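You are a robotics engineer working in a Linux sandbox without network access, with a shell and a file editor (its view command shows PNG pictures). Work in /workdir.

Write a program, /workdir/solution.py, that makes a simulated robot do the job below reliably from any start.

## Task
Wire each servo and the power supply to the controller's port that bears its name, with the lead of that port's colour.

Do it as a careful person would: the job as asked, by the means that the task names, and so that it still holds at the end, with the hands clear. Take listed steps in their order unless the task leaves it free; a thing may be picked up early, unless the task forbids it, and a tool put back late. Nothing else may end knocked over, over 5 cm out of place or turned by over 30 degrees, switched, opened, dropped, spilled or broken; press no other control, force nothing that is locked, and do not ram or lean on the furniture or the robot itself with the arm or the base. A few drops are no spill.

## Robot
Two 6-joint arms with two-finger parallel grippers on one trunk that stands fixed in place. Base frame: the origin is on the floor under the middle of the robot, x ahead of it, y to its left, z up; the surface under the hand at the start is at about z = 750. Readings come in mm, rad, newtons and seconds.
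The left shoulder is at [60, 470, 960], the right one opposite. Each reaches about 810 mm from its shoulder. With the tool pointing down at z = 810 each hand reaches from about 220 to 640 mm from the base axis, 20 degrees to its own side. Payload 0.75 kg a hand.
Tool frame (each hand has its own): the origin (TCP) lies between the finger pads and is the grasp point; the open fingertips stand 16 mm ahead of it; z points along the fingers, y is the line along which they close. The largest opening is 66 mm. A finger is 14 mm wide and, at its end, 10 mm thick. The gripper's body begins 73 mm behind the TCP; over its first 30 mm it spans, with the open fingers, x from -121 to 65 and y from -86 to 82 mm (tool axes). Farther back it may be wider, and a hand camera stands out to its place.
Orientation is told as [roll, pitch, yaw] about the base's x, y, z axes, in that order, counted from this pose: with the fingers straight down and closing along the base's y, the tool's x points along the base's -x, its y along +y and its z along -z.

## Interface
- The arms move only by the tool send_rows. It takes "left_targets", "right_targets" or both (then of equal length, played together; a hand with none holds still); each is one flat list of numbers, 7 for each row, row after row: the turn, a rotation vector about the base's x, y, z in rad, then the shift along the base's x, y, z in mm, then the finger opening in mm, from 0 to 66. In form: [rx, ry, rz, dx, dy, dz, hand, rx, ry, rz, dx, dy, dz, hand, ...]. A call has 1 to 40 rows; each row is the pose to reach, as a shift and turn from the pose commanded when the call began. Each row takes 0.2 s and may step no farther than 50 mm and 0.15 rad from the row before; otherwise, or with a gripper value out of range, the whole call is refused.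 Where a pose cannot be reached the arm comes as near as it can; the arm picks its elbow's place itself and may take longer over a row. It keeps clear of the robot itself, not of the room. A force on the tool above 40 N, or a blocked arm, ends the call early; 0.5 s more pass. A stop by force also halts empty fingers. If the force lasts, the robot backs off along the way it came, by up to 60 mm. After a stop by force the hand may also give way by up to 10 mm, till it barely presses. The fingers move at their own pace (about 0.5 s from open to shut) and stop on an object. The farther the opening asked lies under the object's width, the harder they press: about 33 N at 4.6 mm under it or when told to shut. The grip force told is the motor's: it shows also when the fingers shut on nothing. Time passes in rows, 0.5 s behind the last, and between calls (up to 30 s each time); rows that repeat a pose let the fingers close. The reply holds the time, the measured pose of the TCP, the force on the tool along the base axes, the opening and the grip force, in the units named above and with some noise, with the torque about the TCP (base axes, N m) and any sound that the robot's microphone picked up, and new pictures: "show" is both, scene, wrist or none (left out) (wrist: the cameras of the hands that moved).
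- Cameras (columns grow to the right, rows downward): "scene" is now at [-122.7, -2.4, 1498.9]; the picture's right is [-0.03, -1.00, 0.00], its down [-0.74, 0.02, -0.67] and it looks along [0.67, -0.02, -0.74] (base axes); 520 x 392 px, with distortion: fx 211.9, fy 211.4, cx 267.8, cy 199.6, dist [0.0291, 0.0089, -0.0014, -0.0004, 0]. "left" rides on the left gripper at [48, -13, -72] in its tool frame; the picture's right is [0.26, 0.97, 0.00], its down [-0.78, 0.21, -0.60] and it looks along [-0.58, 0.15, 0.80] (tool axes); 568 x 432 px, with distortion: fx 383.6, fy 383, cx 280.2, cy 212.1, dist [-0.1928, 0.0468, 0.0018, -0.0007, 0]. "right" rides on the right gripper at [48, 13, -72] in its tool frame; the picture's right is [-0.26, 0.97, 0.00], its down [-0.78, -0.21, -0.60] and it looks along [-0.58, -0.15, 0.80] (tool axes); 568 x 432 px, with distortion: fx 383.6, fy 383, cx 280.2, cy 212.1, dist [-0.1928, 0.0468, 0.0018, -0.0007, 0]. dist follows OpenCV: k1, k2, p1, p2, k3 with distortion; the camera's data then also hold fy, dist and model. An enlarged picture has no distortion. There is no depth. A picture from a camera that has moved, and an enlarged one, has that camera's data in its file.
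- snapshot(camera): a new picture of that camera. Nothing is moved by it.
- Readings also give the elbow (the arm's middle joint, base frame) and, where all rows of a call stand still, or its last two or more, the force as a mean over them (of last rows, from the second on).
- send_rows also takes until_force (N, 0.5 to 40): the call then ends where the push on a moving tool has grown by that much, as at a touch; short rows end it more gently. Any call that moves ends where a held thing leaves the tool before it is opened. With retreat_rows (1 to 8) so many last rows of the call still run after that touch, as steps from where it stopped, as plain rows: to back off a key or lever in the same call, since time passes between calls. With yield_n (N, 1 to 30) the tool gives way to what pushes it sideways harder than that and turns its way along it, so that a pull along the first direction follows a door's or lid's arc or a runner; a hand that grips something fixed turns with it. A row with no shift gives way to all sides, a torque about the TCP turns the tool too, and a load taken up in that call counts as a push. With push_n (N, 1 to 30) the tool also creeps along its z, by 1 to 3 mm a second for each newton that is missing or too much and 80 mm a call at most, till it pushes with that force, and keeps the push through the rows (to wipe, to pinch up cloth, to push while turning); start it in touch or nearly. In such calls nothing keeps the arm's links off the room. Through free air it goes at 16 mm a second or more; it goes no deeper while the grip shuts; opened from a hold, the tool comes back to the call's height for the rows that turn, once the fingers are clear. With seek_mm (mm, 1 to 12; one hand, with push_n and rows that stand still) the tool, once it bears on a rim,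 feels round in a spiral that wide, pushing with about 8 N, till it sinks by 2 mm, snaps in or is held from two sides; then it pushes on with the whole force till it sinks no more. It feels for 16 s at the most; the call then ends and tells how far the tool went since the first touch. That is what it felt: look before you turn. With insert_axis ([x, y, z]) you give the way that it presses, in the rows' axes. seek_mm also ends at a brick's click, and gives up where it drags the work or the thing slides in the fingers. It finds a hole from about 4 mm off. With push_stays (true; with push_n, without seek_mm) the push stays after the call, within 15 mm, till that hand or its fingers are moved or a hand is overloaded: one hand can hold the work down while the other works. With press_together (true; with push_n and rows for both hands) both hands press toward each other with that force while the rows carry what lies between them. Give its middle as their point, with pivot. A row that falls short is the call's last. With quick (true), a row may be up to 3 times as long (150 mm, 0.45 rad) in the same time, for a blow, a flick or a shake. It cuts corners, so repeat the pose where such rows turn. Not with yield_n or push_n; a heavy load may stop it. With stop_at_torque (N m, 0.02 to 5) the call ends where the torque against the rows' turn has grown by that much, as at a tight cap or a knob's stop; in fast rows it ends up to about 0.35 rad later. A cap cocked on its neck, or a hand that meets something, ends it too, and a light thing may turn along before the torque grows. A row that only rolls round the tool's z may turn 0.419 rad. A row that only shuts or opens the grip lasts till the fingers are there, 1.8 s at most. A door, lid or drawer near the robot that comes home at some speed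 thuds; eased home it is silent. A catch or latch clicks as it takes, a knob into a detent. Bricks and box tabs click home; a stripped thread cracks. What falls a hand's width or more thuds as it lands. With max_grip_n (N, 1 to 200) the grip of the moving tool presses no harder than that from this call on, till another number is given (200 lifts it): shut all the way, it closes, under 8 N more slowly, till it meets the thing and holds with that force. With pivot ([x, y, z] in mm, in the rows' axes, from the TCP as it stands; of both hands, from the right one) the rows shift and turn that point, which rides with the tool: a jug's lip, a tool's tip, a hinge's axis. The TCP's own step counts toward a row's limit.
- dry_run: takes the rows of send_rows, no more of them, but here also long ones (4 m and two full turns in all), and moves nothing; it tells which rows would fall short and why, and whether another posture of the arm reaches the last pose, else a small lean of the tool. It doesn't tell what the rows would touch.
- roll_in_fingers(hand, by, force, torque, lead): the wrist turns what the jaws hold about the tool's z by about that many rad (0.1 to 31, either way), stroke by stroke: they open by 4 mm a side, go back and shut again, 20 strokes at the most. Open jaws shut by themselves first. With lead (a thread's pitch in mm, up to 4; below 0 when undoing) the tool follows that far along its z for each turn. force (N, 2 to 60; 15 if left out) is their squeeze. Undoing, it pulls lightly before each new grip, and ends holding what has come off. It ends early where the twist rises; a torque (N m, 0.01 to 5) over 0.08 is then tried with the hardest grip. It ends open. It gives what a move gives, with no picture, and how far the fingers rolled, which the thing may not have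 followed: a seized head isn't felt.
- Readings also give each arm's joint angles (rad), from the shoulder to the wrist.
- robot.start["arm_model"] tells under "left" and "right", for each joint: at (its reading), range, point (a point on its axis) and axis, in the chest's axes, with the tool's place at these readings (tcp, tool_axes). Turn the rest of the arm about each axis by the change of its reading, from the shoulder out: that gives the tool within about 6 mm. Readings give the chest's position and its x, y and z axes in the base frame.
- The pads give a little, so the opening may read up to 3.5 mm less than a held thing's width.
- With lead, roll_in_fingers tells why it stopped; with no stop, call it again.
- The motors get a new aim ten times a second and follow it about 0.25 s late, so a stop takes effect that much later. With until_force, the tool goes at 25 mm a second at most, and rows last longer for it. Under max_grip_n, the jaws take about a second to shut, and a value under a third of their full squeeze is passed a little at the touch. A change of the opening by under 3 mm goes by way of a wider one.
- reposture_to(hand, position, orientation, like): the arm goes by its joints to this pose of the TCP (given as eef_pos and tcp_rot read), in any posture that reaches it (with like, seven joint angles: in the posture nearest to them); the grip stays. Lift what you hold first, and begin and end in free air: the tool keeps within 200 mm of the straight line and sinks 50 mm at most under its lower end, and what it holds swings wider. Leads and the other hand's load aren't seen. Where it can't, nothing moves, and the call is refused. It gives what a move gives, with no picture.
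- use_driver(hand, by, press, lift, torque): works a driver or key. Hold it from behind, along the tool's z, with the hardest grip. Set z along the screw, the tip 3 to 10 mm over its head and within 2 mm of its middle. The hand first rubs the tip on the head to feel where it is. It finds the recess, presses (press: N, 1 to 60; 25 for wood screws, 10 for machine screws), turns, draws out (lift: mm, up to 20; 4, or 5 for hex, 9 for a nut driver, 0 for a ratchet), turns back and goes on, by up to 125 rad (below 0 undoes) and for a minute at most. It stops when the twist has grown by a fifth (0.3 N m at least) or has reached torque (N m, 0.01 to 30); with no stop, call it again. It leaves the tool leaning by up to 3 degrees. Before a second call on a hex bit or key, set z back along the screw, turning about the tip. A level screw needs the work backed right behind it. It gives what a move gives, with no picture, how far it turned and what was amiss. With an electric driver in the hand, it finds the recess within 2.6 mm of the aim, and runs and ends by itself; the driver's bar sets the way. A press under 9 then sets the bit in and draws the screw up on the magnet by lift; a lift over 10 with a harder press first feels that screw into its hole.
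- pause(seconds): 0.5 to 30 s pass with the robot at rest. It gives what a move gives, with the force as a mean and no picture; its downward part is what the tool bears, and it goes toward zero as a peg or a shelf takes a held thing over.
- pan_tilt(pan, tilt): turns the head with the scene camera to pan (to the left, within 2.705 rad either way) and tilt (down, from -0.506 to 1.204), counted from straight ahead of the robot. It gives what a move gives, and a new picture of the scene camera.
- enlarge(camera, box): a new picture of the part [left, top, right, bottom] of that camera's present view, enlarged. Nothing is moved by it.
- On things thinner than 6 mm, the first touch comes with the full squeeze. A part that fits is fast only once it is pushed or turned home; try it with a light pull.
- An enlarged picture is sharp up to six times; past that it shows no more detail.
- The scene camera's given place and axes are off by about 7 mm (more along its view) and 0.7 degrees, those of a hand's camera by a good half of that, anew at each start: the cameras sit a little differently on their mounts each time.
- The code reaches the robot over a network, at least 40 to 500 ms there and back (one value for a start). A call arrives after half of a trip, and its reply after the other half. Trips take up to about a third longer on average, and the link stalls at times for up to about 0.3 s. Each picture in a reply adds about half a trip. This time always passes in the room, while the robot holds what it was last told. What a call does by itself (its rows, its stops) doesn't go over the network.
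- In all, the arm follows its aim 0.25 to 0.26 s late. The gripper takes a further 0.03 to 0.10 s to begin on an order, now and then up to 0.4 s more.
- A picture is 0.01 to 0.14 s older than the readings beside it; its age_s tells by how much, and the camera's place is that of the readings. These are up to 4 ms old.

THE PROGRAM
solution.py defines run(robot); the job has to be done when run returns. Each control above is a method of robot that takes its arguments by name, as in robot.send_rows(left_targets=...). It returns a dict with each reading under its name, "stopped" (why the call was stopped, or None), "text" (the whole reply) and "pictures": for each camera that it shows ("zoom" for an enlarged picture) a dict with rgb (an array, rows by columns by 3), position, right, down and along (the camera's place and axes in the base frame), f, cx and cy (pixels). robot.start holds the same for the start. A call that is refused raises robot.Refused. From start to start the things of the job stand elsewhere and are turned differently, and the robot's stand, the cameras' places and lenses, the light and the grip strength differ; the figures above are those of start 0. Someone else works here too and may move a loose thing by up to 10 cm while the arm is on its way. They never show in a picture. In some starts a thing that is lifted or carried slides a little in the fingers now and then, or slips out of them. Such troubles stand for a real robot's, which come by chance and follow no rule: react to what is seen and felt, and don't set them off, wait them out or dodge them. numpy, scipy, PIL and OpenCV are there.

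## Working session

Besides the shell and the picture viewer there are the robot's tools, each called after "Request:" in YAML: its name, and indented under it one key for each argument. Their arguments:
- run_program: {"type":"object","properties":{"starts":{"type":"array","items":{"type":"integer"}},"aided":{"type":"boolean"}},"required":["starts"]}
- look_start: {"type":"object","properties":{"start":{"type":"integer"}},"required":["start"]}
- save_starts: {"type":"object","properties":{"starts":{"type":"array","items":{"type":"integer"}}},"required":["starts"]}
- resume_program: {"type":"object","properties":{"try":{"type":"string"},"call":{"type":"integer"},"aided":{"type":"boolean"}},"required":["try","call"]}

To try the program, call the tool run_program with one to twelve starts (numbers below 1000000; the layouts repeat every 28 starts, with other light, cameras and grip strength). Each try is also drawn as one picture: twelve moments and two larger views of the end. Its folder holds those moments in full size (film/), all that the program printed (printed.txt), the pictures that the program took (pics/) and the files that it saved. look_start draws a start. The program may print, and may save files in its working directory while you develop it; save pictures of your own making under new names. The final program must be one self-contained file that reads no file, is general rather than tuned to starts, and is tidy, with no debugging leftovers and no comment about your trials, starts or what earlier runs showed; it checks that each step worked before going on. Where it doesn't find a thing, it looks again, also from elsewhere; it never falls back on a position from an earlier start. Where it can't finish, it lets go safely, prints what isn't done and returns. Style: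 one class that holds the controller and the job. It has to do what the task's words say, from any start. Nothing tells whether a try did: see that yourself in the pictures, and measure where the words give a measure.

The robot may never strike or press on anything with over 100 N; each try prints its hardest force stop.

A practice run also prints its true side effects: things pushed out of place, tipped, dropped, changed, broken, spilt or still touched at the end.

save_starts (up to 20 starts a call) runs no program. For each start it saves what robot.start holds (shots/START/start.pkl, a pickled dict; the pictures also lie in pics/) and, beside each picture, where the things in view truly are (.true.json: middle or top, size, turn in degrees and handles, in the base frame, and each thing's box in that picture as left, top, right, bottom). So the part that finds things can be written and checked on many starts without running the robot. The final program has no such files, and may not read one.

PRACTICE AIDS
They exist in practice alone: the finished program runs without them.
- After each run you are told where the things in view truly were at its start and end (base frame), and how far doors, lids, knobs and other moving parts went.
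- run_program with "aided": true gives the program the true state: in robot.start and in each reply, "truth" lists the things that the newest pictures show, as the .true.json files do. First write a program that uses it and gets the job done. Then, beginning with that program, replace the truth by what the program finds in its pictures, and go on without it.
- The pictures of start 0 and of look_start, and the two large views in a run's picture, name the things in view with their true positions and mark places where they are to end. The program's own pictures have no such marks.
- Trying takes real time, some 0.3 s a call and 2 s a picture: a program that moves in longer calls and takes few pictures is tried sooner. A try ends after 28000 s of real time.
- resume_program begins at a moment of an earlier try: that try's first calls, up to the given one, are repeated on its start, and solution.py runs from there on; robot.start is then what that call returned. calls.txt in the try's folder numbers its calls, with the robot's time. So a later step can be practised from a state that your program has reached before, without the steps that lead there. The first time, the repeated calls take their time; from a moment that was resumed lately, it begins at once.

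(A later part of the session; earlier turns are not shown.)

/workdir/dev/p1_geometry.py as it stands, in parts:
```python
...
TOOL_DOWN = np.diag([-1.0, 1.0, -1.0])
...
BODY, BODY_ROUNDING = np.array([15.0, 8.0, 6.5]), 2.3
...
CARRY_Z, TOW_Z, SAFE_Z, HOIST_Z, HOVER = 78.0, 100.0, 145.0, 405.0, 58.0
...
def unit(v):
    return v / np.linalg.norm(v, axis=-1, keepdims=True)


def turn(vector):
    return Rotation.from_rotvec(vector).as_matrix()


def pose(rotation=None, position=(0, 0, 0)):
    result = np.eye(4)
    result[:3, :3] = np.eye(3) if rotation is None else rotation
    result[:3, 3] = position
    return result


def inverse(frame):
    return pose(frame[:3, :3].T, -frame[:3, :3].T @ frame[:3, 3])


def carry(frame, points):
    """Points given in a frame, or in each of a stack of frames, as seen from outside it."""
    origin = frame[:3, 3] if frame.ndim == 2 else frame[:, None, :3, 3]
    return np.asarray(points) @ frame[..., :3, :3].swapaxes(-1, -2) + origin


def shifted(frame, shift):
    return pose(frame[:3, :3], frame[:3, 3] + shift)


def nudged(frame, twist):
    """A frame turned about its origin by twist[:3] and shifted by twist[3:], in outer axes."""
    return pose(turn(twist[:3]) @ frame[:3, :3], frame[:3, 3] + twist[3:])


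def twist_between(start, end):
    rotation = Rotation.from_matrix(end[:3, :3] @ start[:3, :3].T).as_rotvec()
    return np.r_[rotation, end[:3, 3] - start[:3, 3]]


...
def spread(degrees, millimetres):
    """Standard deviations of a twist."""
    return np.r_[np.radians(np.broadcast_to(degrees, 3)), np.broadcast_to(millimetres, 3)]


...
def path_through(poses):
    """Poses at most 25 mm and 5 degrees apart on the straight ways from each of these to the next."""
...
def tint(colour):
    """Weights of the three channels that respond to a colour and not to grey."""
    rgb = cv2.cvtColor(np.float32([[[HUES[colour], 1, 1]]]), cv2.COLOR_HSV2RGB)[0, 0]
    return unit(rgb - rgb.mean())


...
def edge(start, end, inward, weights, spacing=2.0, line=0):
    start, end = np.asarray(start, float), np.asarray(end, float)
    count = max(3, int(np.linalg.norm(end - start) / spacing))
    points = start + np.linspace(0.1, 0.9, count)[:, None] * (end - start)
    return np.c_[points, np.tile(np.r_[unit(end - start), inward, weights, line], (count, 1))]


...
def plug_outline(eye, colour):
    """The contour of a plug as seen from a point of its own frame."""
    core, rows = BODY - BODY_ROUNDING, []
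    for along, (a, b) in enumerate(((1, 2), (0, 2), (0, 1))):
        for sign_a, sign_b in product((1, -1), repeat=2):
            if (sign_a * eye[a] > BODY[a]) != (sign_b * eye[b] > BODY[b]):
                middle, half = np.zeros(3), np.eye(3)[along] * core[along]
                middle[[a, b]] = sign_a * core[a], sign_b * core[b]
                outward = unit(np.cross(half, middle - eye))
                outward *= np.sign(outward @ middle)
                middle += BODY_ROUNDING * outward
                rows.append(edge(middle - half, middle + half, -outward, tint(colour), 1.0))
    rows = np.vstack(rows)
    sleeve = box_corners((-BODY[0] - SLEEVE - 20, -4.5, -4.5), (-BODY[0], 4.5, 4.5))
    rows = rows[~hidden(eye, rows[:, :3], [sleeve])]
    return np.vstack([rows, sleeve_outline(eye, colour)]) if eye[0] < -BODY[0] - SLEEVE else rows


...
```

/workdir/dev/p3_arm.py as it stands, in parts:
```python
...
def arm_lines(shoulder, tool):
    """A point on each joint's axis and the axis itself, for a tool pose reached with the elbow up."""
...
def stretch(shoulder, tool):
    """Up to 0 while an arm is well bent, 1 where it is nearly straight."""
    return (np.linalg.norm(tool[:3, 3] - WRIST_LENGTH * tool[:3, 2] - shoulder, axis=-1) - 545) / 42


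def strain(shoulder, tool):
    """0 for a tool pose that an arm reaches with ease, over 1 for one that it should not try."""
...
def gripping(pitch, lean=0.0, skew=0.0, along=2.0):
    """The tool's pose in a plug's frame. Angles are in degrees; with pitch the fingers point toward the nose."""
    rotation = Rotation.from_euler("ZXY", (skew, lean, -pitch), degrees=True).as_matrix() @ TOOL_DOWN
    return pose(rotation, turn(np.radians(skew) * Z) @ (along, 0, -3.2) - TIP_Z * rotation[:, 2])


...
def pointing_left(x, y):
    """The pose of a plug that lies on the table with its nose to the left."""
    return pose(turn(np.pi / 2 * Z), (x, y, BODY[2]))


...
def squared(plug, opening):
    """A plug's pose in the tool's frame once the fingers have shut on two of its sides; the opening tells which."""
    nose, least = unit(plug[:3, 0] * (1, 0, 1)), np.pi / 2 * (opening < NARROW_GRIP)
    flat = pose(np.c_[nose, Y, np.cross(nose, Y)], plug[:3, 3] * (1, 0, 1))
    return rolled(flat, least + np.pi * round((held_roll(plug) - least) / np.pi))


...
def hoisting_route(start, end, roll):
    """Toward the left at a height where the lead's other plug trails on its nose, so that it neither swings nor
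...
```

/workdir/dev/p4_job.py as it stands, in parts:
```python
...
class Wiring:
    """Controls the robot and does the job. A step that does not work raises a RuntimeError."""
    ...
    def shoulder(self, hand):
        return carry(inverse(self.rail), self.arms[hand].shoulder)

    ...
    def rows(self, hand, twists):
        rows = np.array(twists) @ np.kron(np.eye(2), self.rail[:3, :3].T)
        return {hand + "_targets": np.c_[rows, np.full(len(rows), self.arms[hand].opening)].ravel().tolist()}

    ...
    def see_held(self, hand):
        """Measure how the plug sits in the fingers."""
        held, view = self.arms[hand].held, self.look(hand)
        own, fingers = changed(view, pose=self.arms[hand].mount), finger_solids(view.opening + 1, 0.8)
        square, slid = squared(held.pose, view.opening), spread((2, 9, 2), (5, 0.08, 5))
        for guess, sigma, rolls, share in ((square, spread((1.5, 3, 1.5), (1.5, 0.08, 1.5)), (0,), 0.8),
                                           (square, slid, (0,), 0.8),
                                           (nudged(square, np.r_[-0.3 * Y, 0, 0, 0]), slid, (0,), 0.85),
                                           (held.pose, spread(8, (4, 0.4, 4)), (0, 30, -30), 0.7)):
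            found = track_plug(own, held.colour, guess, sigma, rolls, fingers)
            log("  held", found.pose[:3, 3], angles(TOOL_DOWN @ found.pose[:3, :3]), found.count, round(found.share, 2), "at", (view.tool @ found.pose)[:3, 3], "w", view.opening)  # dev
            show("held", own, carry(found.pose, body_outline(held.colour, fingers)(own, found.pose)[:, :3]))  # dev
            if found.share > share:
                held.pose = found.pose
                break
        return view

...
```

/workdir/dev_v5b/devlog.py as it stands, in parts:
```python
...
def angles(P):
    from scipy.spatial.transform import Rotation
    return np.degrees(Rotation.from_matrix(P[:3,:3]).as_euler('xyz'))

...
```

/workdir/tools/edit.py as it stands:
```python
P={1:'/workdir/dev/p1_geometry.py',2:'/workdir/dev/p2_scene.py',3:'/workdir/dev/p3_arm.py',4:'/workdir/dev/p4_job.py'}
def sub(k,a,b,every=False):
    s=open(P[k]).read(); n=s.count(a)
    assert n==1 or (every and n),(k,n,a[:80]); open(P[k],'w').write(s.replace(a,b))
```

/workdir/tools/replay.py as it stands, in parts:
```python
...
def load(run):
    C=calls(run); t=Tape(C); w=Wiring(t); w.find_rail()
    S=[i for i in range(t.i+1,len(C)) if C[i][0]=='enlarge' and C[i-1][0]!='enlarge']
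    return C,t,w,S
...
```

```bash
cd /workdir/tools; python3 t30.py 029_start7329 455 2>&1 | tail -2; python3 t30.py 021_start7012 267 668 2>&1 | tail -3; grep -n " see green" ../runs/029_start7316/out.txt | head -20;  grep -n " see green" ../runs/029_start7329/out.txt | head -30; cat replay.py
```

```text
029_start7329 455  [-11.6 0. 16.4] [ 0.2 50.3 0.1] 17 0.0 |  [-11.3 0. 16.2] [ 0.1 49.8 0.1] 15 0.0 |  [-3.8 0. 14.3] [ 0.2 24.8 0.3] 50 0.71 |  [-11.4 -0.5 15.7] [ 8.8 49.6 15.6] 57 0.62
021_start7012 267  [-9. 0. 14.9] [-0. 31.5 -0.4] 39 0.57 |  [-10.1 -0. 11. ] [ 0.1 19.8 -0.4] 26 0.37 |  [-10.1 -0. 11. ] [ 0.2 19.6 -0.2] 26 0.37 |  [-10.3 -0. 11.2] [-1.5 20.2 -2.7] 24 0.34
021_start7012 668  [-6.7 -0. 16.2] [-0.2 36.3 -0. ] 43 0.65 |  [-7. -0. 11.4] [-0.7 26.1 -1.7] 40 0.57 |  [-7.6 -0. 12.3] [-0.7 25.7 -1. ] 37 0.53 |  [-7.5 -0.3 12.2] [-1.4 25.7 -2.2] 44 0.64
132:[182]   see green [ -68.7 -288.7    3.7] [  2.    1.7 -81.4] 77 0.99
137:[187]   see green [ -68.9 -288.4    3.9] [  1.1  -2.1 -81.6] 78 1.0
178:[229]   see green [-71.2 154.    5.4] [-2.  -0.1 57.3] 77 0.99
183:[235]   see green [-72.2 156.7   8.8] [87.1 22.2 55.6] 66 0.94
289:[325]   see green [-27.2  96.1   5.2] [ 1.2 -0.8  7.7] 57 0.73
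290:[325]   see green [-26.9  96.2   4.9] [ 1.1 -1.   7.7] 58 0.74
295:[334]   see green [-27.3  96.3   5.9] [ 0.4 -0.6  7.5] 53 0.68
296:[334]   see green [-24.3  97.4   4.3] [ 0.4 -1.8  7. ] 52 0.67
67:[99]   see green [-76.4 159.6   5. ] [ 0.  -0.2 84.1] 77 0.99
72:[106]   see green [-76.4 158.8   6.4] [ 0.9 -0.8 84.1] 77 0.99
250:[341]   see green [-117.3  418.2    7.5] [ -0.7   2.3 -41.5] 69 0.88
255:[347]   see green [-116.6  417.5    7.6] [ -1.1   2.5 -41.7] 73 0.94
278:[373]   see green [-72.6  30.8   3.9] [  0.7   0.4 -27.2] 77 1.0
283:[379]   see green [-73.3  31.1   5.5] [  0.1   0.1 -27.2] 77 1.0
324:[426]   see green [-128.7  226.3    6.8] [ 5.4  1.5 89. ] 69 0.88
329:[434]   see green [-128.4  225.5    8.3] [ 0.5  2.5 89. ] 58 0.74
330:[434]   see green [-128.4  225.7    8.1] [-0.1  2.4 88.9] 58 0.74
441:[527]   see green [-75.3 159.7   5.8] [ 0.6 -1.  35.4] 66 0.85
446:[532]   see green [-75.5 159.3   6.6] [ 0.3 -0.5 35. ] 58 0.74
447:[532]   see green [-69.2 162.3   7.3] [93.1 25.7 37.2] 69 0.99
498:[578]   see green [-27.1  78.9   4.8] [ 1.2 -1.4  7.5] 61 0.78
499:[578]   see green [-25.6  79.4   4. ] [3.5 0.7 7.8] 73 0.94
504:[584]   see green [-22.8  82.5   2.9] [ 2.1 -3.   7.9] 56 0.72
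505:[584]   see green [-24.4  82.4   6.4] [-57.6   3.1   9.8] 48 0.65
837:[926]   see green [-15.7  63.8  45.4] [ 1.  -0.6 -2.1] 71 0.91
843:[935]   see green [-15.6  63.5  45.4] [ 1.  -1.  -1.6] 67 0.86
"""Helpers that rebuild a Wiring object at a survey of a recorded run."""
from common import *
import devlog
devlog.S['quiet']=True
LOG=[]
def _log(*a): LOG.append(' '.join(str(round(float(x),2) if isinstance(x,(float,np.floating)) else x) for x in a))
devlog.log=_log; devlog.show=lambda *a,**k:None; devlog.show_cloud=lambda *a,**k:None
from p4_job import *
class Tape:
    Refused=Exception
    def __init__(s,C): s.C=C; s.start=C[0][2]; s.i=0
    def nxt(s,kind):
        s.i+=1
        while s.C[s.i][0]!=kind: s.i+=1
        return s.C[s.i][2]
    def pan_tilt(s,**k): return s.nxt('pan_tilt')
    def enlarge(s,**k):
        if s.C[s.i+1:s.i+2] and s.C[s.i+1][0]=='enlarge': return s.nxt('enlarge')
        return s.C[s.i][2]
    def dry_run(s,**k): return dict(text='')
def load(run):
    C=calls(run); t=Tape(C); w=Wiring(t); w.find_rail()
    S=[i for i in range(t.i+1,len(C)) if C[i][0]=='enlarge' and C[i-1][0]!='enlarge']
    return C,t,w,S
def survey_at(C,t,w,i):
    t.i=i-1; w.reply=[c[2] for c in C[:i] if 'left_eef_pos' in c[2]][-1]; LOG.clear(); w.survey()
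```

```bash
cd /workdir/runs; python3 - <<'E'
import cv2,glob,numpy as np
fs=glob.glob('029_start7316/dbg/235_*see*')+glob.glob('029_start7329/dbg/532_*see*')+glob.glob('029_start7329/dbg/455_*held*')[:3]
ims=[cv2.imread(f)[60:400,100:480] for f in sorted(fs)]
print(sorted(fs))
while len(ims)%3: ims.append(ims[0]*0)
cv2.imwrite('../view/m.png',np.vstack([np.hstack(ims[i:i+3]) for i in range(0,len(ims),3)]))
E
sed -n 176,186p 029_start7316/out.txt | cut -c1-170
```

```text
['029_start7316/dbg/235_4_see.jpg', '029_start7329/dbg/455_1_held.jpg', '029_start7329/dbg/455_3_held.jpg', '029_start7329/dbg/455_4_held.jpg', '029_start7329/dbg/532_8_see.jpg', '029_start7329/dbg/532_9_see.jpg']
[226]    go left [-102.5  124.6  145. ] miss [-1.6 -1.1 -0.4  2.  -3.8  2.5] F [-5.5, 9.0, -0.3]
[227]    go left [-102.5  124.6   65.5] miss [ 0.2  0.1 -0.1 -1.1  0.8 -3.2] F [0.7, -1.0, 1.8]
[229]   see green [-71.2 154.    5.4] [-2.  -0.1 57.3] 77 0.99
[230]    option connect green [-71.2 154. ] left (33, 0, -15, 0, False) 1.1
[231]    go left [-101.   126.9   65.5] miss [-0.  -0.   0.1  1.5  1.   1.4] F [2.0, -2.8, 1.4]
[231] DO connect left green [-71.2 154.    5.4] -> 63.0 (33, 0, -15, 0, False) 1.1 
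[233]    run_up left [-83.7 142.6  29.4] gain 1 miss [-0.4 -0.4 -0.2  1.  -1.6  1. ] F [-0.9, 1.6, 2.1]
[235]   see green [-72.2 156.7   8.8] [87.1 22.2 55.6] 66 0.94
[242]    go left [-78.8 151.   19. ] miss [-0.1 -0.   0.3  0.6  0.8  0.3] F [5.8, -9.1, -3.9]
[243]   closed 14.9 before [-2.7  0.3 13.6] [101.   53.5  24.3]
[244]    go left [-91.5 139.3  44.9] miss [-0.1 -0.  -0.3 -1.3 -3.3  5.1] F [1.8, -2.2, -4.2]
```

View /workdir/view/m.png

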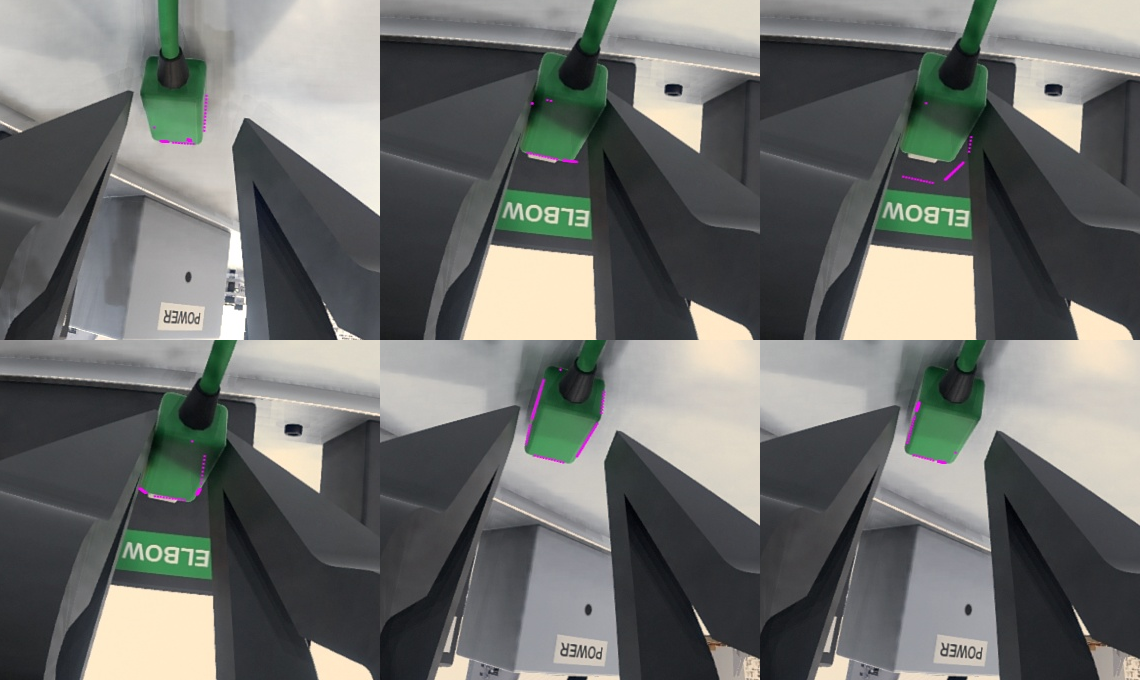

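```bash
cd /workdir/runs; grep -E "held|closed" 029_start7329/out.txt | awk -F'[][]' '$2>=434 && $2<=480' | cut -c1-120; cat ../tools/t33.py; cat ../tools/mkset.py
```

```text
[442]   closed 15.1 before [-2.2  1.4 14.7] [ 0.4 25.4 -0.1]
[446]   held [-3.9 -0.  14.2] [-0.1 25.2 -0.7] 45 1.0 at [-132.9  211.1   34. ] w 15.1
[450]   held [-3.8 -0.  14.3] [ 0.1 24.6  0.2] 30 0.67 at [-64.   62.2  78.3] w 15.1
[450]   held [-3.8  0.  14.4] [ 0.1 24.5  0.2] 30 0.67 at [-64.   62.2  78.3] w 15.1
[450]   held [-2.7  0.  15.7] [ 0.3 13.   0.6] 26 0.62 at [-64.4  62.2  76.7] w 15.1
[450]   held [-11.7  -0.5  16.5] [ 6.  48.5 14.1] 48 0.76 at [-55.8  61.9  79.7] w 15.1
[455]   held [-12.    0.   16.2] [ 0.8 52.2  0.2] 29 0.72 at [-39.8  62.8  45. ] w 15.1
[455]   held [-11.7   0.   15.7] [ 0.7 52.5  0.2] 28 0.68 at [-40.4  62.9  45.1] w 15.1
[455]   held [-15.2  -0.   13.9] [ 0.5 36.  -0.1] 11 0.0 at [-39.5  62.4  48.9] w 15.1
[455]   held [-11.5  -0.5  16. ] [ 7.8 49.2 15.2] 52 0.8 at [-40.3  62.4  44.7] w 15.1
[458]   held [-11.7   0.   15.7] [ 0.8 52.4  0.2] 28 0.68 at [-30.6  62.6  46. ] w 15.1
[458]   held [-11.5   0.   15.4] [ 0.7 52.7  0.2] 27 0.64 at [-31.   62.7  46. ] w 15.1
[458]   held [-14.8  -0.   13.6] [ 0.5 36.6 -0.1] 11 0.0 at [-30.3  62.3  49.7] w 15.1
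[458]   held [-11.4  -0.5  15.9] [ 7.1 48.5 14.7] 50 0.79 at [-30.7  62.1  45.6] w 15.1
[465]   held [-11.3   0.   15.8] [ 0.2 50.7  0.1] 16 0.0 at [-15.9  61.2  39.7] w 15.1
[465]   held [-11.3   0.   14.7] [ 0.8 53.5  0.3] 24 0.57 at [-16.8  61.4  40.5] w 15.1
[465]   held [-14.7  -0.   13.4] [ 0.9 36.5 -0.2] 11 0.0 at [-15.6  60.8  43.9] w 15.1
[465]   held [-11.4  -0.5  15.7] [ 8.  49.9 15.5] 53 0.79 at [-16.2  60.7  39.8] w 15.1
[468]   held [-11.4   0.   15.4] [ 0.5 51.9  0.2] 26 0.65 at [-17.1  94.4  28.2] w 15.1
[468]   held [-10.8   0.   14.6] [ 0.6 51.9  0.4] 25 0.61 at [-18.1  94.6  28.3] w 15.1
[468]   held [-9.4  0.  14. ] [ 0.4 48.5  0.3] 17 0.0 at [-19.4  94.9  27.7] w 15.1
[468]   held [-11.7  -0.6  15.9] [ 9.2 50.  15.6] 54 0.82 at [-16.6  93.7  28. ] w 15.1
[474]   held [-11.8   0.   15.8] [ 0.6 52.1  0.2] 28 0.7 at [-35.9  63.6  48.7] w 15.1
[474]   held [-11.3   0.   15.1] [ 0.7 52.1  0.3] 27 0.66 at [-36.7  63.7  48.7] w 15.1
[474]   held [-11.1  -0.   17.3] [ 0.4 27.2  0.9] 18 0.0 at [-35.2  63.5  47.2] w 15.1
[474]   held [-11.2  -0.6  15.5] [ 7.8 49.2 14.8] 52 0.83 at [-36.5  63.1  48.4] w 15.1
[477]   held [-11.3   0.   15.3] [ 0.7 51.9  0.2] 28 0.7 at [-29.9  63.6  46.6] w 15.1
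[477]   held [-11.1   0.   14.8] [ 0.8 52.6  0.2] 26 0.62 at [-30.4  63.7  46.8] w 15.1
[477]   held [-14.4   0.   13.1] [ 0.7 36.8 -0.1] 11 0.0 at [-29.6  63.3  50.3] w 15.1
[477]   held [-11.1  -0.6  15.2] [ 9.1 49.8 15.7] 54 0.82 at [-30.3  63.1  46.5] w 15.1
"""see_held over the recorded set, chained within each step: t33.py tag part"""
from replay import *
import sys,itertools
out=[]; w=Wiring(Record(start=pickle.load(open('/workdir/shots/0/start.pkl','rb')),Refused=Exception))
for f in sorted(glob.glob('/tmp/set_*'))[int(sys.argv[2])::2]:
    for step,g in itertools.groupby(pickle.load(open(f,'rb')),key=lambda s:s['step']):
        g=list(g); hand=g[0]['hand']; w.arms[hand].mount=g[0]['mount']; held=w.arms[hand].held=Record(colour=g[0]['colour'],pose=squared(g[0]['prior'],g[0]['opening']))
        for s in g:
            x=make_view(s['pic']); x.opening=s['opening']; x.tool=np.eye(4); w.look=lambda h:x; LOG.clear(); w.see_held(hand)
            out.append(dict(run=s['run'][-4:],n=s['n'],step=step,pose=held.pose.copy(),shares=[float(l.split(' at ')[0].split()[-1]) for l in LOG]))
pickle.dump(out,open(f'/tmp/res_{sys.argv[1]}_{sys.argv[2]}.pkl','wb'))
"""Collect the held and see pictures of recorded runs, with the poses that were found, into /tmp/set_RUN.pkl."""
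from replay import *
import sys,re,itertools
from scipy.spatial.transform import Rotation as Ro
def vec(l): return [np.array(x.split(),float) for x in re.findall(r'\[([^\]]*)\]',l)[1:]]
for d in sys.argv[1:]:
    run=d.strip('/').split('/')[-1]
    try: C=calls(run)
    except Exception: continue
    w=Wiring(Tape(C)); L=open(f'/workdir/runs/{run}/out.txt').read().splitlines(); out=[]
    for hand in HANDS:
        n=int([l for l in L if f'fingers {hand}' in l][-1].split(']')[0][1:])
        idx=[i for i,c in enumerate(C[:n+1]) if c[0]=='snapshot' and c[1]['camera']==hand][-2:]; views=[]
        for i in idx:
            v=changed(make_view(C[i][2]['pictures'][hand]),pose=w.arms[hand].mount); v.opening=C[i-1][2][hand+'_grip_width']; views.append(v)
        g=search(views[0],finger_outline(views[0].opening),np.eye(4),spread(0.3,4),2.0)
        f=fit(views,lambda v,_:finger_outline(v.opening),np.eye(4),spread(0.3,4),1.5,g); w.arms[hand].mount=inverse(f.pose)@w.arms[hand].mount
    P=lambda v: pose(TOOL_DOWN@Ro.from_euler('xyz',v[1],degrees=True).as_matrix(),v[0])
    last=None
    for n,g in itertools.groupby(L,key=lambda l:int(l.split(']')[0][1:]) if l[:1]=='[' else -1):
        g=list(g)
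        for l in g:
            if '] DO ' in l: colour=l.split()[4]; step=n
            if 'closed' in l: last=P(vec(l))
        H=[l for l in g if '  held [' in l]
        if H:
            hand=C[n][1]['camera']; share=float(H[-1].split(' at ')[0].split()[-1]); prior=last
            if share>0.7: last=P(vec(H[-1]))
            out.append(dict(run=run,n=n,step=step,colour=colour,pic=C[n][2]['pictures'][hand],mount=w.arms[hand].mount,opening=C[n-1][2][hand+'_grip_width'],prior=prior,found=last,share=share,hand=hand))
    pickle.dump(out,open(f'/tmp/set_{run}.pkl','wb'))
```

```bash
cd /workdir/tools; python3 - <<'E'
from edit import sub
sub(1,"""                outward = unit(np.cross(half, middle - eye))
                outward *= np.sign(outward @ middle)
                middle += BODY_ROUNDING * outward
                rows.append(edge(middle - half, middle + half, -outward, tint(colour), 1.0))
""","""                across = np.cross(unit(half), unit(middle - eye))
                outward = unit(across) * np.sign(across @ middle)
                middle += BODY_ROUNDING * outward
                rows.append(edge(middle - half, middle + half, -outward, tint(colour), 0.7 / np.linalg.norm(across)))
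""")
sub(4,"""        square, slid = squared(held.pose, view.opening), spread((2, 9, 2), (5, 0.08, 5))
        for guess, sigma, rolls, share in ((square, spread((1.5, 3, 1.5), (1.5, 0.08, 1.5)), (0,), 0.8),
                                           (square, slid, (0,), 0.8),
                                           (nudged(square, np.r_[-0.3 * Y, 0, 0, 0]), slid, (0,), 0.85),
                                           (held.pose, spread(8, (4, 0.4, 4)), (0, 30, -30), 0.7)):
""","""        square, slid, share = squared(held.pose, view.opening), spread((2, 9, 2), (5, 0.08, 5)), 0.6
        for guess, sigma, rolls in ((square, spread((1.5, 3, 1.5), (1.5, 0.08, 1.5)), (0,)), (square, slid, (0,)),
                                    (nudged(square, np.r_[-0.3 * Y, 0, 0, 0]), slid, (0,)),
                                    (held.pose, spread(8, (4, 0.4, 4)), (0, 30, -30))):
""")
sub(4,"""            if found.share > share:
                held.pose = found.pose
                break
""","""            if found.share > share + 0.08:
                held.pose, share = found.pose, found.share
            if share > 0.8:
                break
""")
E
cat > t34.py <<'E'
from replay import *
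import sys,itertools
for tag in sys.argv[1:]:
    R=sum((pickle.load(open(f'/tmp/res_{tag}_{k}.pkl','rb')) for k in (0,1)),[]); D=[]; J=[]
    for _,g in itertools.groupby(R,key=lambda r:(r['run'],r['step'])):
        g=list(g)
        for a,b in zip(g[1:],g[2:4]): D.append(np.r_[carry(b['pose'],23*X)-carry(a['pose'],23*X),np.degrees(twist_between(a['pose'],b['pose'])[1])])
        for a,b in zip(g,g[1:]):
            if np.degrees(np.linalg.norm(twist_between(a['pose'],b['pose'])[:3]))>10: J.append(f"{b['run']}:{b['n']}:{devlog.angles(TOOL_DOWN@a['pose'][:3,:3]).round().astype(int).tolist()}>{devlog.angles(TOOL_DOWN@b['pose'][:3,:3]).round().astype(int).tolist()}{b['shares']}".replace(' ',''))
    D=np.abs(D); print(tag,len(R),'stages',np.bincount([len(r['shares']) for r in R]),'none',sum(max(r['shares'])<=.68 for r in R),'share pct',np.round(100*np.percentile([r['shares'][0] for r in R],(5,15,50))),'jitter x10 50/90/99',10*np.percentile(D,(50,90,99),axis=0)[:,[0,2,3]].ravel())
    print('  jumps',len(J),*J[:25])
E
python3 t34.py old new; time (python3 t33.py n2 0 & python3 t33.py n2 1; wait); python3 t34.py n2
```

```text
old 943 stages [  0 714  15   6 208] none 65 share pct [53. 71. 96.] jitter x10 50/90/99 [ 0.5  1.   1.7  2.4  3.9  7.6 19.  11.7 47.4]
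  jumps 8 7323:568:[-1,33,-1]>[10,45,14][0.6,0.52,0.38,0.87] 7012:267:[0,32,-1]>[0,49,0][0.0,0.9] 7012:271:[0,49,0]>[0,30,0][0.0,0.0,0.95] 7012:668:[0,37,1]>[0,51,1][0.54,0.0,0.53,0.76] 7012:673:[0,51,1]>[0,36,0][0.0,0.97] 7304:176:[0,19,0]>[0,-5,-1][0.0,0.0,1.0] 7329:450:[0,25,-1]>[6,49,14][0.67,0.67,0.62,0.78] 7329:465:[7,49,15]>[0,53,0][0.0,0.81]
new 943 stages [  0 726   9   0 208] none 74 share pct [59. 73. 90.] jitter x10 50/90/99 [ 0.5  0.8  0.8  2.4  4.   3.6  9.1 10.  31.4]
  jumps 1 7304:176:[0,18,0]>[0,-5,-2][0.0,0.98]
n2 943 stages [  0 755   5   1 182] none 39 share pct [67. 76. 90.] jitter x10 50/90/99 [ 0.5  0.8  0.7  1.9  3.9  3.5 19.1 10.3 39.7]
  jumps 1 7304:176:[0,18,0]>[1,-4,-2][0.0,0.98]
real	9m15.654s
user	16m46.312s
sys	1m35.571s
```

```bash
cd /workdir/tools; cat > t35.py <<'E'
from replay import *
import sys,itertools
R=sum((pickle.load(open(f'/tmp/res_{sys.argv[1]}_{k}.pkl','rb')) for k in (0,1)),[])
for _,g in itertools.groupby(R,key=lambda r:(r['run'],r['step'])):
    g=list(g)
    if any(np.abs(carry(b['pose'],23*X)-carry(a['pose'],23*X)).max()>1.1 for a,b in zip(g[1:],g[2:4])):
        print(g[0]['run'],*[f"{r['n']}:{carry(r['pose'],23*X).round(1).tolist()}{devlog.angles(TOOL_DOWN@r['pose'][:3,:3]).round().astype(int).tolist()}{r['shares']}".replace(' ','') for r in g[:5]])
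E
python3 t35.py n2
```

```text
7010 338:[-19.7,-0.3,24.2][0,34,-1][0.88] 342:[-21.4,-0.0,22.3][0,30,0][0.8,0.78,0.88,0.52] 346:[-19.3,-0.1,23.6][0,34,0][0.83] 349:[-19.2,-0.1,23.4][0,34,0][0.83] 354:[-19.7,-0.3,22.7][-1,31,-1][0.81]
7320 192:[-21.1,-0.4,17.4][0,17,-1][0.88] 196:[-21.1,-0.3,17.4][0,17,-1][0.96] 201:[-21.0,-0.2,17.3][0,17,-1][0.98] 204:[-21.0,-0.1,16.2][0,13,0][0.87] 209:[-21.1,-0.0,16.1][0,13,0][0.87]
7323 252:[-20.9,0.1,24.5][0,33,0][0.87] 256:[-23.9,0.6,23.1][1,27,2][0.63,0.78,0.45,0.74] 261:[-20.7,0.0,24.2][0,33,0][0.91] 264:[-20.9,-0.1,23.5][0,31,0][0.9] 269:[-21.3,-0.3,23.0][0,29,-1][0.97]
7309 270:[-19.8,0.2,24.2][0,33,0][0.85] 274:[-21.0,-0.0,23.3][0,30,0][0.92] 279:[-19.7,0.2,24.0][1,33,1][0.97] 282:[-19.6,0.2,23.8][0,33,1][0.95] 289:[-19.8,0.2,23.2][0,32,1][0.89]
7309 444:[-19.9,-0.1,24.3][0,33,0][0.9] 448:[-22.9,-0.7,23.8][-1,28,-2][0.63,0.8,0.8,0.73] 453:[-20.1,-0.2,24.3][0,33,-1][0.85] 456:[-20.0,-0.2,24.1][0,33,0][0.8] 463:[-20.3,0.3,23.0][0,27,1][0.7,0.7,0.7,0.7]
7318 248:[-19.5,-0.2,25.1][0,32,-1][0.9] 252:[-22.2,0.6,24.3][1,27,2][0.72,0.79,0.8] 257:[-19.5,-0.1,25.1][0,32,0][0.93] 262:[-19.2,-0.1,24.8][0,32,0][0.92] 267:[-20.2,-0.3,23.3][0,28,-1][0.96]
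```

```bash
cd /workdir/tools; cat t31.py; python3 t31.py 029 2>&1 | tail -40; grep -h -B3 -A1 "route" ../runs/029_start7316/out.txt | grep -E "lay down|route" | head -8 | cut -c1-200
```

```text
"""Where trailing plugs ended after each high tow."""
import glob,re,sys,collections
import numpy as np
R=collections.defaultdict(list)
for run in sys.argv[1:]:
  for d in sorted(glob.glob(f'/workdir/runs/{run}*/')):
    L=open(d+'out.txt').read().splitlines()
    for i,l in enumerate(L):
        if '  route' in l and re.search(r', 4[01]\d\)',l) and 'lay down' in L[i-1]:
            lane=float(L[i-1].split('at [')[1].split()[0]); tilt=(0,11,22,-11,33)[int(np.argmin(np.array(l.split('] [')[-1].strip('[] ').split(),float)))]
            col=[x for x in L[:i] if '] DO ' in x][-1].split()[4]
            j=next((k for k in range(i,len(L)) if 'crossings' in L[k]),None)
            if j is None: continue
            P=[np.array(x.split('[')[2].split(']')[0].split(),float) for x in L[i:j] if f'  plug {col}' in x]
            P=[p for p in P if p[1]<600]
            R[lane,tilt].append(int(P[-1][0]-lane) if P else None)
for k in sorted(R): print(k,R[k])
(-145.0, 0) [19, -1, 3, 0, 7]
(-145.0, 22) [-17, -5, 16, -2]
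(-145.0, 33) [-21, None, None]
(-95.0, 0) [-14, -4, 29, 5, 9, 16]
(-95.0, 11) [1]
(-95.0, 22) [-3, -20, 2]
(-95.0, 33) [-14, -23]
(-55.0, 0) [2, 4, 8, -16, 7]
(-55.0, 11) [1, 3]
(-55.0, 22) [-22, 19, -12, 0]
(-55.0, 33) [-25]
[79]   lay down at [-95.  830.    8.5] [ 0.  0. 90.] tool [-95.  824.8  19.6] 2.64
[79]   route [(-151, 311, 155), (-101, 206, 413), (-101, 246, 413)] [0.1 0.1 0.1 0.4 0.2]
[116]   lay down at [-145.   860.     8.5] [ 0.  0. 90.] tool [-145.   852.2   18.1] 5.27
[116]   route [(-84, 209, 153), (-150, 103, 412), (-150, 143, 412)] [1.  0.6 0.5 1.7 0.3]
[157]   lay down at [-55.  905.    8.5] [-0.2  0.  90. ] tool [-55.  905.4  20. ] 6.42
[157]   route [(-81, 249, 156), (-62, 144, 414), (-62, 184, 414)] [0.5 0.3 0.2 0.9 0.5]
[193]   route [(-76, -276, 90), (-73, -260, 90), (-69, -244, 90)] [0.  0.1 0.1 0.4 0.2]
[246]   route [(-90, 142, 87), (-83, 130, 87), (-79, 120, 83)] [0.  0.1 0.1 0.2 0.2]
```

```bash
cd /workdir/tools; cat > t36.py <<'E'
"""Strain costs of hoisting routes under two ways of tilting."""
from replay import *
import collections
w=Wiring(Record(start=pickle.load(open('/workdir/shots/0/start.pkl','rb')),Refused=Exception))
R=collections.defaultdict(list)
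for fx,cy in ((423.6,-90),(423.6,110),(523.6,-90),(523.6,110),(473.6,10)):
  w.rail=pose(None,(fx,cy,750))
  for lane,gy in ((-95,825),(-145,865),(-130,865),(-55,905)):
    gy=min(gy,840-cy)
    for pitch in (0,11,22,33):
      for x,y in ((-150,320),(-85,210),(-60,260),(-120,400)):
        held=inverse(gripping(pitch)); start=shifted(pointing_left(x,y),30*Z); end=pointing_left(lane,gy); end[2,3]=24
        places=hoisting_route(start,end,0); out=[]
        for mode in (0,1):
            best=None
            for rank,tilt in enumerate(np.radians((0,11,22,-11,33))):
                st=[p@inverse(held)@pose(turn(tilt*Y)) if mode==0 else nudged(p,np.r_[tilt*np.cross(Z,p[:3,0]),0,0,0])@inverse(held) for p in places]
                kept=[s for s in st if w.strain('left',s)<.9]
                path=path_through([start@inverse(held)]+kept+[end@inverse(held)])
                e=np.maximum(0,np.array([w.strain('left',p) for p in path])-.5); c=e@e+.25*(len(st)-len(kept))+.05*rank
                if best is None or c<best[0]: best=(c,round(np.degrees(tilt)),len(st)-len(kept),e.max()+.5)
            out+=best
        R[fx,cy,lane].append(out)
for k,v in R.items():
    v=np.array(v); print(k,'old cost %.1f tilt %2.0f lost %.1f peak %.2f | new cost %.1f tilt %2.0f lost %.1f peak %.2f'%tuple(np.r_[v[:,:3].mean(0),v[:,3].max(),v[:,4:7].mean(0),v[:,7].max()]))
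E
python3 t36.py
```

```text
(423.6, -90, -95) old cost 0.1 tilt 16 lost 0.1 peak 0.87 | new cost 0.5 tilt  1 lost 1.2 peak 0.88
(423.6, -90, -145) old cost 0.5 tilt 28 lost 0.1 peak 0.85 | new cost 1.0 tilt -1 lost 2.2 peak 0.90
(423.6, -90, -130) old cost 0.3 tilt 22 lost 0.1 peak 0.76 | new cost 0.8 tilt  0 lost 1.8 peak 0.84
(423.6, -90, -55) old cost 0.2 tilt 16 lost 0.2 peak 0.67 | new cost 0.4 tilt  6 lost 1.2 peak 0.83
(423.6, 110, -95) old cost 0.0 tilt  1 lost 0.0 peak 0.64 | new cost 0.0 tilt  0 lost 0.0 peak 0.80
(423.6, 110, -145) old cost 0.1 tilt  4 lost 0.0 peak 0.91 | new cost 0.2 tilt  0 lost 0.1 peak 0.91
(423.6, 110, -130) old cost 0.1 tilt  1 lost 0.0 peak 0.83 | new cost 0.1 tilt  0 lost 0.1 peak 0.83
(423.6, 110, -55) old cost 0.0 tilt  0 lost 0.0 peak 0.57 | new cost 0.0 tilt  0 lost 0.0 peak 0.57
(523.6, -90, -95) old cost 0.3 tilt 20 lost 0.4 peak 1.02 | new cost 0.4 tilt 19 lost 0.9 peak 1.03
(523.6, -90, -145) old cost 0.2 tilt 16 lost 0.2 peak 1.02 | new cost 0.3 tilt 10 lost 0.9 peak 1.04
(523.6, -90, -130) old cost 0.2 tilt 16 lost 0.2 peak 1.02 | new cost 0.3 tilt 12 lost 0.8 peak 1.04
(523.6, -90, -55) old cost 0.3 tilt 23 lost 0.7 peak 1.02 | new cost 0.5 tilt 24 lost 1.1 peak 1.03
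(523.6, 110, -95) old cost 0.0 tilt  0 lost 0.0 peak 0.66 | new cost 0.0 tilt  0 lost 0.0 peak 0.66
(523.6, 110, -145) old cost 0.0 tilt  0 lost 0.0 peak 0.53 | new cost 0.0 tilt  0 lost 0.0 peak 0.53
(523.6, 110, -130) old cost 0.0 tilt  0 lost 0.0 peak 0.50 | new cost 0.0 tilt  0 lost 0.0 peak 0.50
(523.6, 110, -55) old cost 0.0 tilt  1 lost 0.0 peak 0.67 | new cost 0.0 tilt  1 lost 0.0 peak 0.71
(473.6, 10, -95) old cost 0.0 tilt  5 lost 0.0 peak 0.54 | new cost 0.1 tilt  5 lost 0.1 peak 0.67
(473.6, 10, -145) old cost 0.0 tilt  3 lost 0.0 peak 0.64 | new cost 0.1 tilt  1 lost 0.1 peak 0.81
(473.6, 10, -130) old cost 0.0 tilt  3 lost 0.0 peak 0.62 | new cost 0.0 tilt  2 lost 0.1 peak 0.76
(473.6, 10, -55) old cost 0.0 tilt  6 lost 0.0 peak 0.58 | new cost 0.1 tilt  6 lost 0.1 peak 0.71
```

```bash
cd /workdir/tools; cat > t37.py <<'E'
from replay import *
w=Wiring(Record(start=pickle.load(open('/workdir/shots/0/start.pkl','rb')),Refused=Exception))
for fx,cy,lane in ((423.6,-90,-145),(423.6,-90,-95),(523.6,-90,-55)):
  w.rail=pose(None,(fx,cy,750))
  for pitch in (0,22):
    held=inverse(gripping(pitch))
    print(fx,cy,lane,'pitch',pitch,'ys 100..500')
    for lean,tilt in ((38,0),(38,20),(38,-20),(50,0),(50,20),(62,0),(62,20)):
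        row=[]
        for y in range(100,540,50):
            p=pose(turn(-np.radians(lean)*Y)@turn(np.pi/2*Z),(lane,y,HOIST_Z)); p=nudged(p,np.r_[np.radians(tilt)*np.cross(Z,p[:3,0]),0,0,0]); t=p@inverse(held)
            _,ac,_,fo,hi,fi=arm_lines(w.shoulder('left'),t)[1]; s=w.strain('left',t); b=np.arccos(fo@fi)
            row.append('%.1f%s'%(s,'b' if abs(s-(b-1.85)/.2)<1e-6 else 'f' if abs(s-(.65-b)/.3)<1e-6 else 's' if abs(s-stretch(w.shoulder('left'),t))<1e-6 else 'h' if abs(s-(np.arccos(hi@ac)-1.7)/.4)<1e-6 else ' ' if s==0 else 'r'))
        print('   ',lean,tilt,*row)
E
python3 t37.py
```

```text
423.6 -90 -145 pitch 0 ys 100..500
    38 0 1.1s 0.7r 0.7r 0.7r 0.5r 0.3r 0.0  0.0  0.0 
    38 20 1.5r 1.5r 1.4r 1.2r 1.0r 0.5r 0.0  0.0  0.0 
    38 -20 2.0s 1.1s 0.3b 0.0r 0.0  0.0  0.0  0.0  0.0 
    50 0 0.9r 1.1r 1.2r 1.2r 1.1r 0.9r 0.6r 0.1r 0.0 
    50 20 2.0r 2.1r 2.1r 2.1r 1.9r 1.5r 1.0r 0.0r 0.0 
    62 0 1.3r 1.6r 1.7r 1.7r 1.7r 1.5r 1.2r 0.8r 0.1r
    62 20 2.6r 2.8r 2.8r 2.8r 2.7r 2.4r 2.1r 1.4r 0.0 
423.6 -90 -145 pitch 22 ys 100..500
    38 0 2.5s 2.0b 1.0b 0.6r 0.7r 0.6r 0.4r 0.1r 0.0 
    38 20 1.6s 1.2r 1.3r 1.3r 1.2r 1.0r 0.7r 0.2r 0.0 
    38 -20 3.0s 2.5b 2.0b 1.5b 1.2b 0.9b 0.7b 0.5b 0.2b
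    50 0 2.0s 1.0s 0.9r 1.1r 1.2r 1.1r 1.0r 0.8r 0.4r
    50 20 1.3s 1.7r 1.9r 1.9r 1.9r 1.7r 1.5r 1.1r 0.5r
    62 0 1.6s 1.1r 1.5r 1.6r 1.7r 1.7r 1.6r 1.4r 1.0r
    62 20 1.7r 2.2r 2.4r 2.5r 2.5r 2.4r 2.3r 2.0r 1.5r
423.6 -90 -95 pitch 0 ys 100..500
    38 0 1.3s 0.4s 0.3r 0.3r 0.1r 0.0  0.0  0.0  0.0 
    38 20 1.1r 1.1r 1.0r 0.7r 0.4r 0.0  0.0  0.0  0.0 
    38 -20 2.3s 1.3s 0.4s 0.0  0.0  0.0  0.0  0.0  0.0 
    50 0 0.7s 0.8r 0.9r 0.8r 0.7r 0.5r 0.1r 0.0  0.0 
    50 20 1.7r 1.8r 1.8r 1.6r 1.4r 0.9r 0.2r 0.0  0.0 
    62 0 1.1r 1.4r 1.5r 1.5r 1.4r 1.2r 0.8r 0.3r 0.0 
    62 20 2.4r 2.6r 2.6r 2.5r 2.4r 2.0r 1.5r 0.5r 0.0 
423.6 -90 -95 pitch 22 ys 100..500
    38 0 2.7s 1.8s 0.8s 0.3r 0.3r 0.2r 0.0r 0.0  0.0 
    38 20 1.9s 1.0s 0.9r 0.9r 0.8r 0.6r 0.2r 0.0  0.0 
    38 -20 3.3s 2.2s 1.8b 1.2b 0.8b 0.4b 0.1b 0.0  0.0 
    50 0 2.2s 1.2s 0.7r 0.8r 0.9r 0.8r 0.7r 0.4r 0.0 
    50 20 1.5s 1.4r 1.6r 1.6r 1.5r 1.3r 1.0r 0.6r 0.0 
    62 0 1.7s 0.9r 1.2r 1.4r 1.5r 1.5r 1.3r 1.1r 0.7r
    62 20 1.4r 2.0r 2.2r 2.3r 2.2r 2.1r 1.9r 1.5r 1.0r
523.6 -90 -55 pitch 0 ys 100..500
    38 0 2.4s 1.6s 0.8s 0.1s 0.0  0.0  0.0  0.0  0.0 
    38 20 1.3s 0.6s 0.0  0.0  0.0  0.0  0.0  0.0  0.0 
    38 -20 3.3s 2.4s 1.6s 0.8s 0.1s 0.0  0.0  0.0  0.0 
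    50 0 1.7s 0.8s 0.0s 0.0  0.0  0.0  0.0  0.0  0.0 
    50 20 0.8s 0.8r 0.7r 0.4r 0.1r 0.0  0.0  0.0  0.0 
    62 0 1.0s 0.6r 0.7r 0.7r 0.6r 0.4r 0.0  0.0f 0.3f
    62 20 1.6r 1.7r 1.8r 1.7r 1.4r 1.0r 0.4f 0.6f 0.7f
523.6 -90 -55 pitch 22 ys 100..500
    38 0 3.8s 2.9s 2.0s 1.2s 0.5s 0.0  0.0  0.0  0.0 
    38 20 3.0s 2.1s 1.4s 0.6s 0.0  0.0  0.0  0.0  0.0 
    38 -20 4.3s 3.3s 2.4s 1.5s 0.7s 0.0  0.0  0.0  0.0 
    50 0 3.2s 2.2s 1.4s 0.5s 0.1r 0.0r 0.0  0.0  0.0 
    50 20 2.5s 1.6s 0.8s 0.6r 0.6r 0.4r 0.1r 0.0  0.0 
    62 0 2.6s 1.6s 0.7s 0.7r 0.8r 0.9r 0.8r 0.6r 0.3r
    62 20 2.1s 1.2s 1.4r 1.5r 1.5r 1.4r 1.1r 0.8r 0.3r
```

```bash
cd /workdir/runs; python3 - <<'E'
import glob,re
import numpy as np
A=[]
for d in sorted(glob.glob('02[189]_*')):
    try: L=open(d+'/out.txt').read().splitlines()
    except: continue
    for i,l in enumerate(L):
        if 'pulled; short' in l:
            do=[x for x in L[:i] if '] DO ' in x][-1]; y=float(do.split('-> ')[1].split()[0])
            at=np.array(re.findall(r'at \[([^\]]*)\]',L[i-1])[0].split(),float)-(-14.6,y,46.2)
            rel=any('relaxed' in x for x in L[i-7:i])
            if rel: print(d[-4:],l.split()[0],do.split()[2],at.round(1),l.split()[3],'ACCEPTED' if 'pushed again' in L[i+1] or 'pushed again' in L[i+2] else '')
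            else: A.append(at)
A=np.array(A); print(len(A),np.percentile(np.abs(A),(50,90,99),axis=0).round(1))
E
```

```text
7000 [445] connect [-3.7  2.2  3.7] 3.68 
7012 [313] reseat [-1.  -0.4 -1.7] 1.03 
7012 [757] reseat [-1.6  0.2 -0.6] 1.62 
7019 [343] reseat [ 0.6  0.1 -2.4] -0.56 
7019 [516] connect [-1.7  0.3 -0.6] 1.71 
7296 [320] connect [-2.7  2.8  2.3] 2.44 
7308 [415] connect [ -8.5 -11.2 -10.6] 8.51 
7308 [435] connect [-8.9 -8.1 -7.1] 8.89 
7313 [647] reseat [-0.9  2.   0.3] -0.21 ACCEPTED
7316 [265] connect [-2.2  1.8 -5. ] 1.67 
7316 [284] connect [-4.3 -5.6 -3. ] 3.84 
7316 [305] connect [-1.6  1.7 -4.5] 1.5 ACCEPTED
7329 [465] connect [-1.6 -2.3 -6.4] 1.6 
7329 [483] connect [-4.4 -9.4 -0.1] 4.37 
7329 [502] connect [-4.3 -7.7  0.1] 4.29 
7329 [562] connect [ 4.2 -5.9 -8.4] -4.6 ACCEPTED
7329 [608] connect [-5.7 -9.1 -6.7] 1.68 
7329 [628] connect [-5.  -8.  -7.2] 1.52 
7329 [646] connect [0.8 0.7 0.2] -4.29 ACCEPTED
283 [[0.4 0.4 0.6]
 [1.  0.7 1.1]
 [1.8 1.  3.9]]
```

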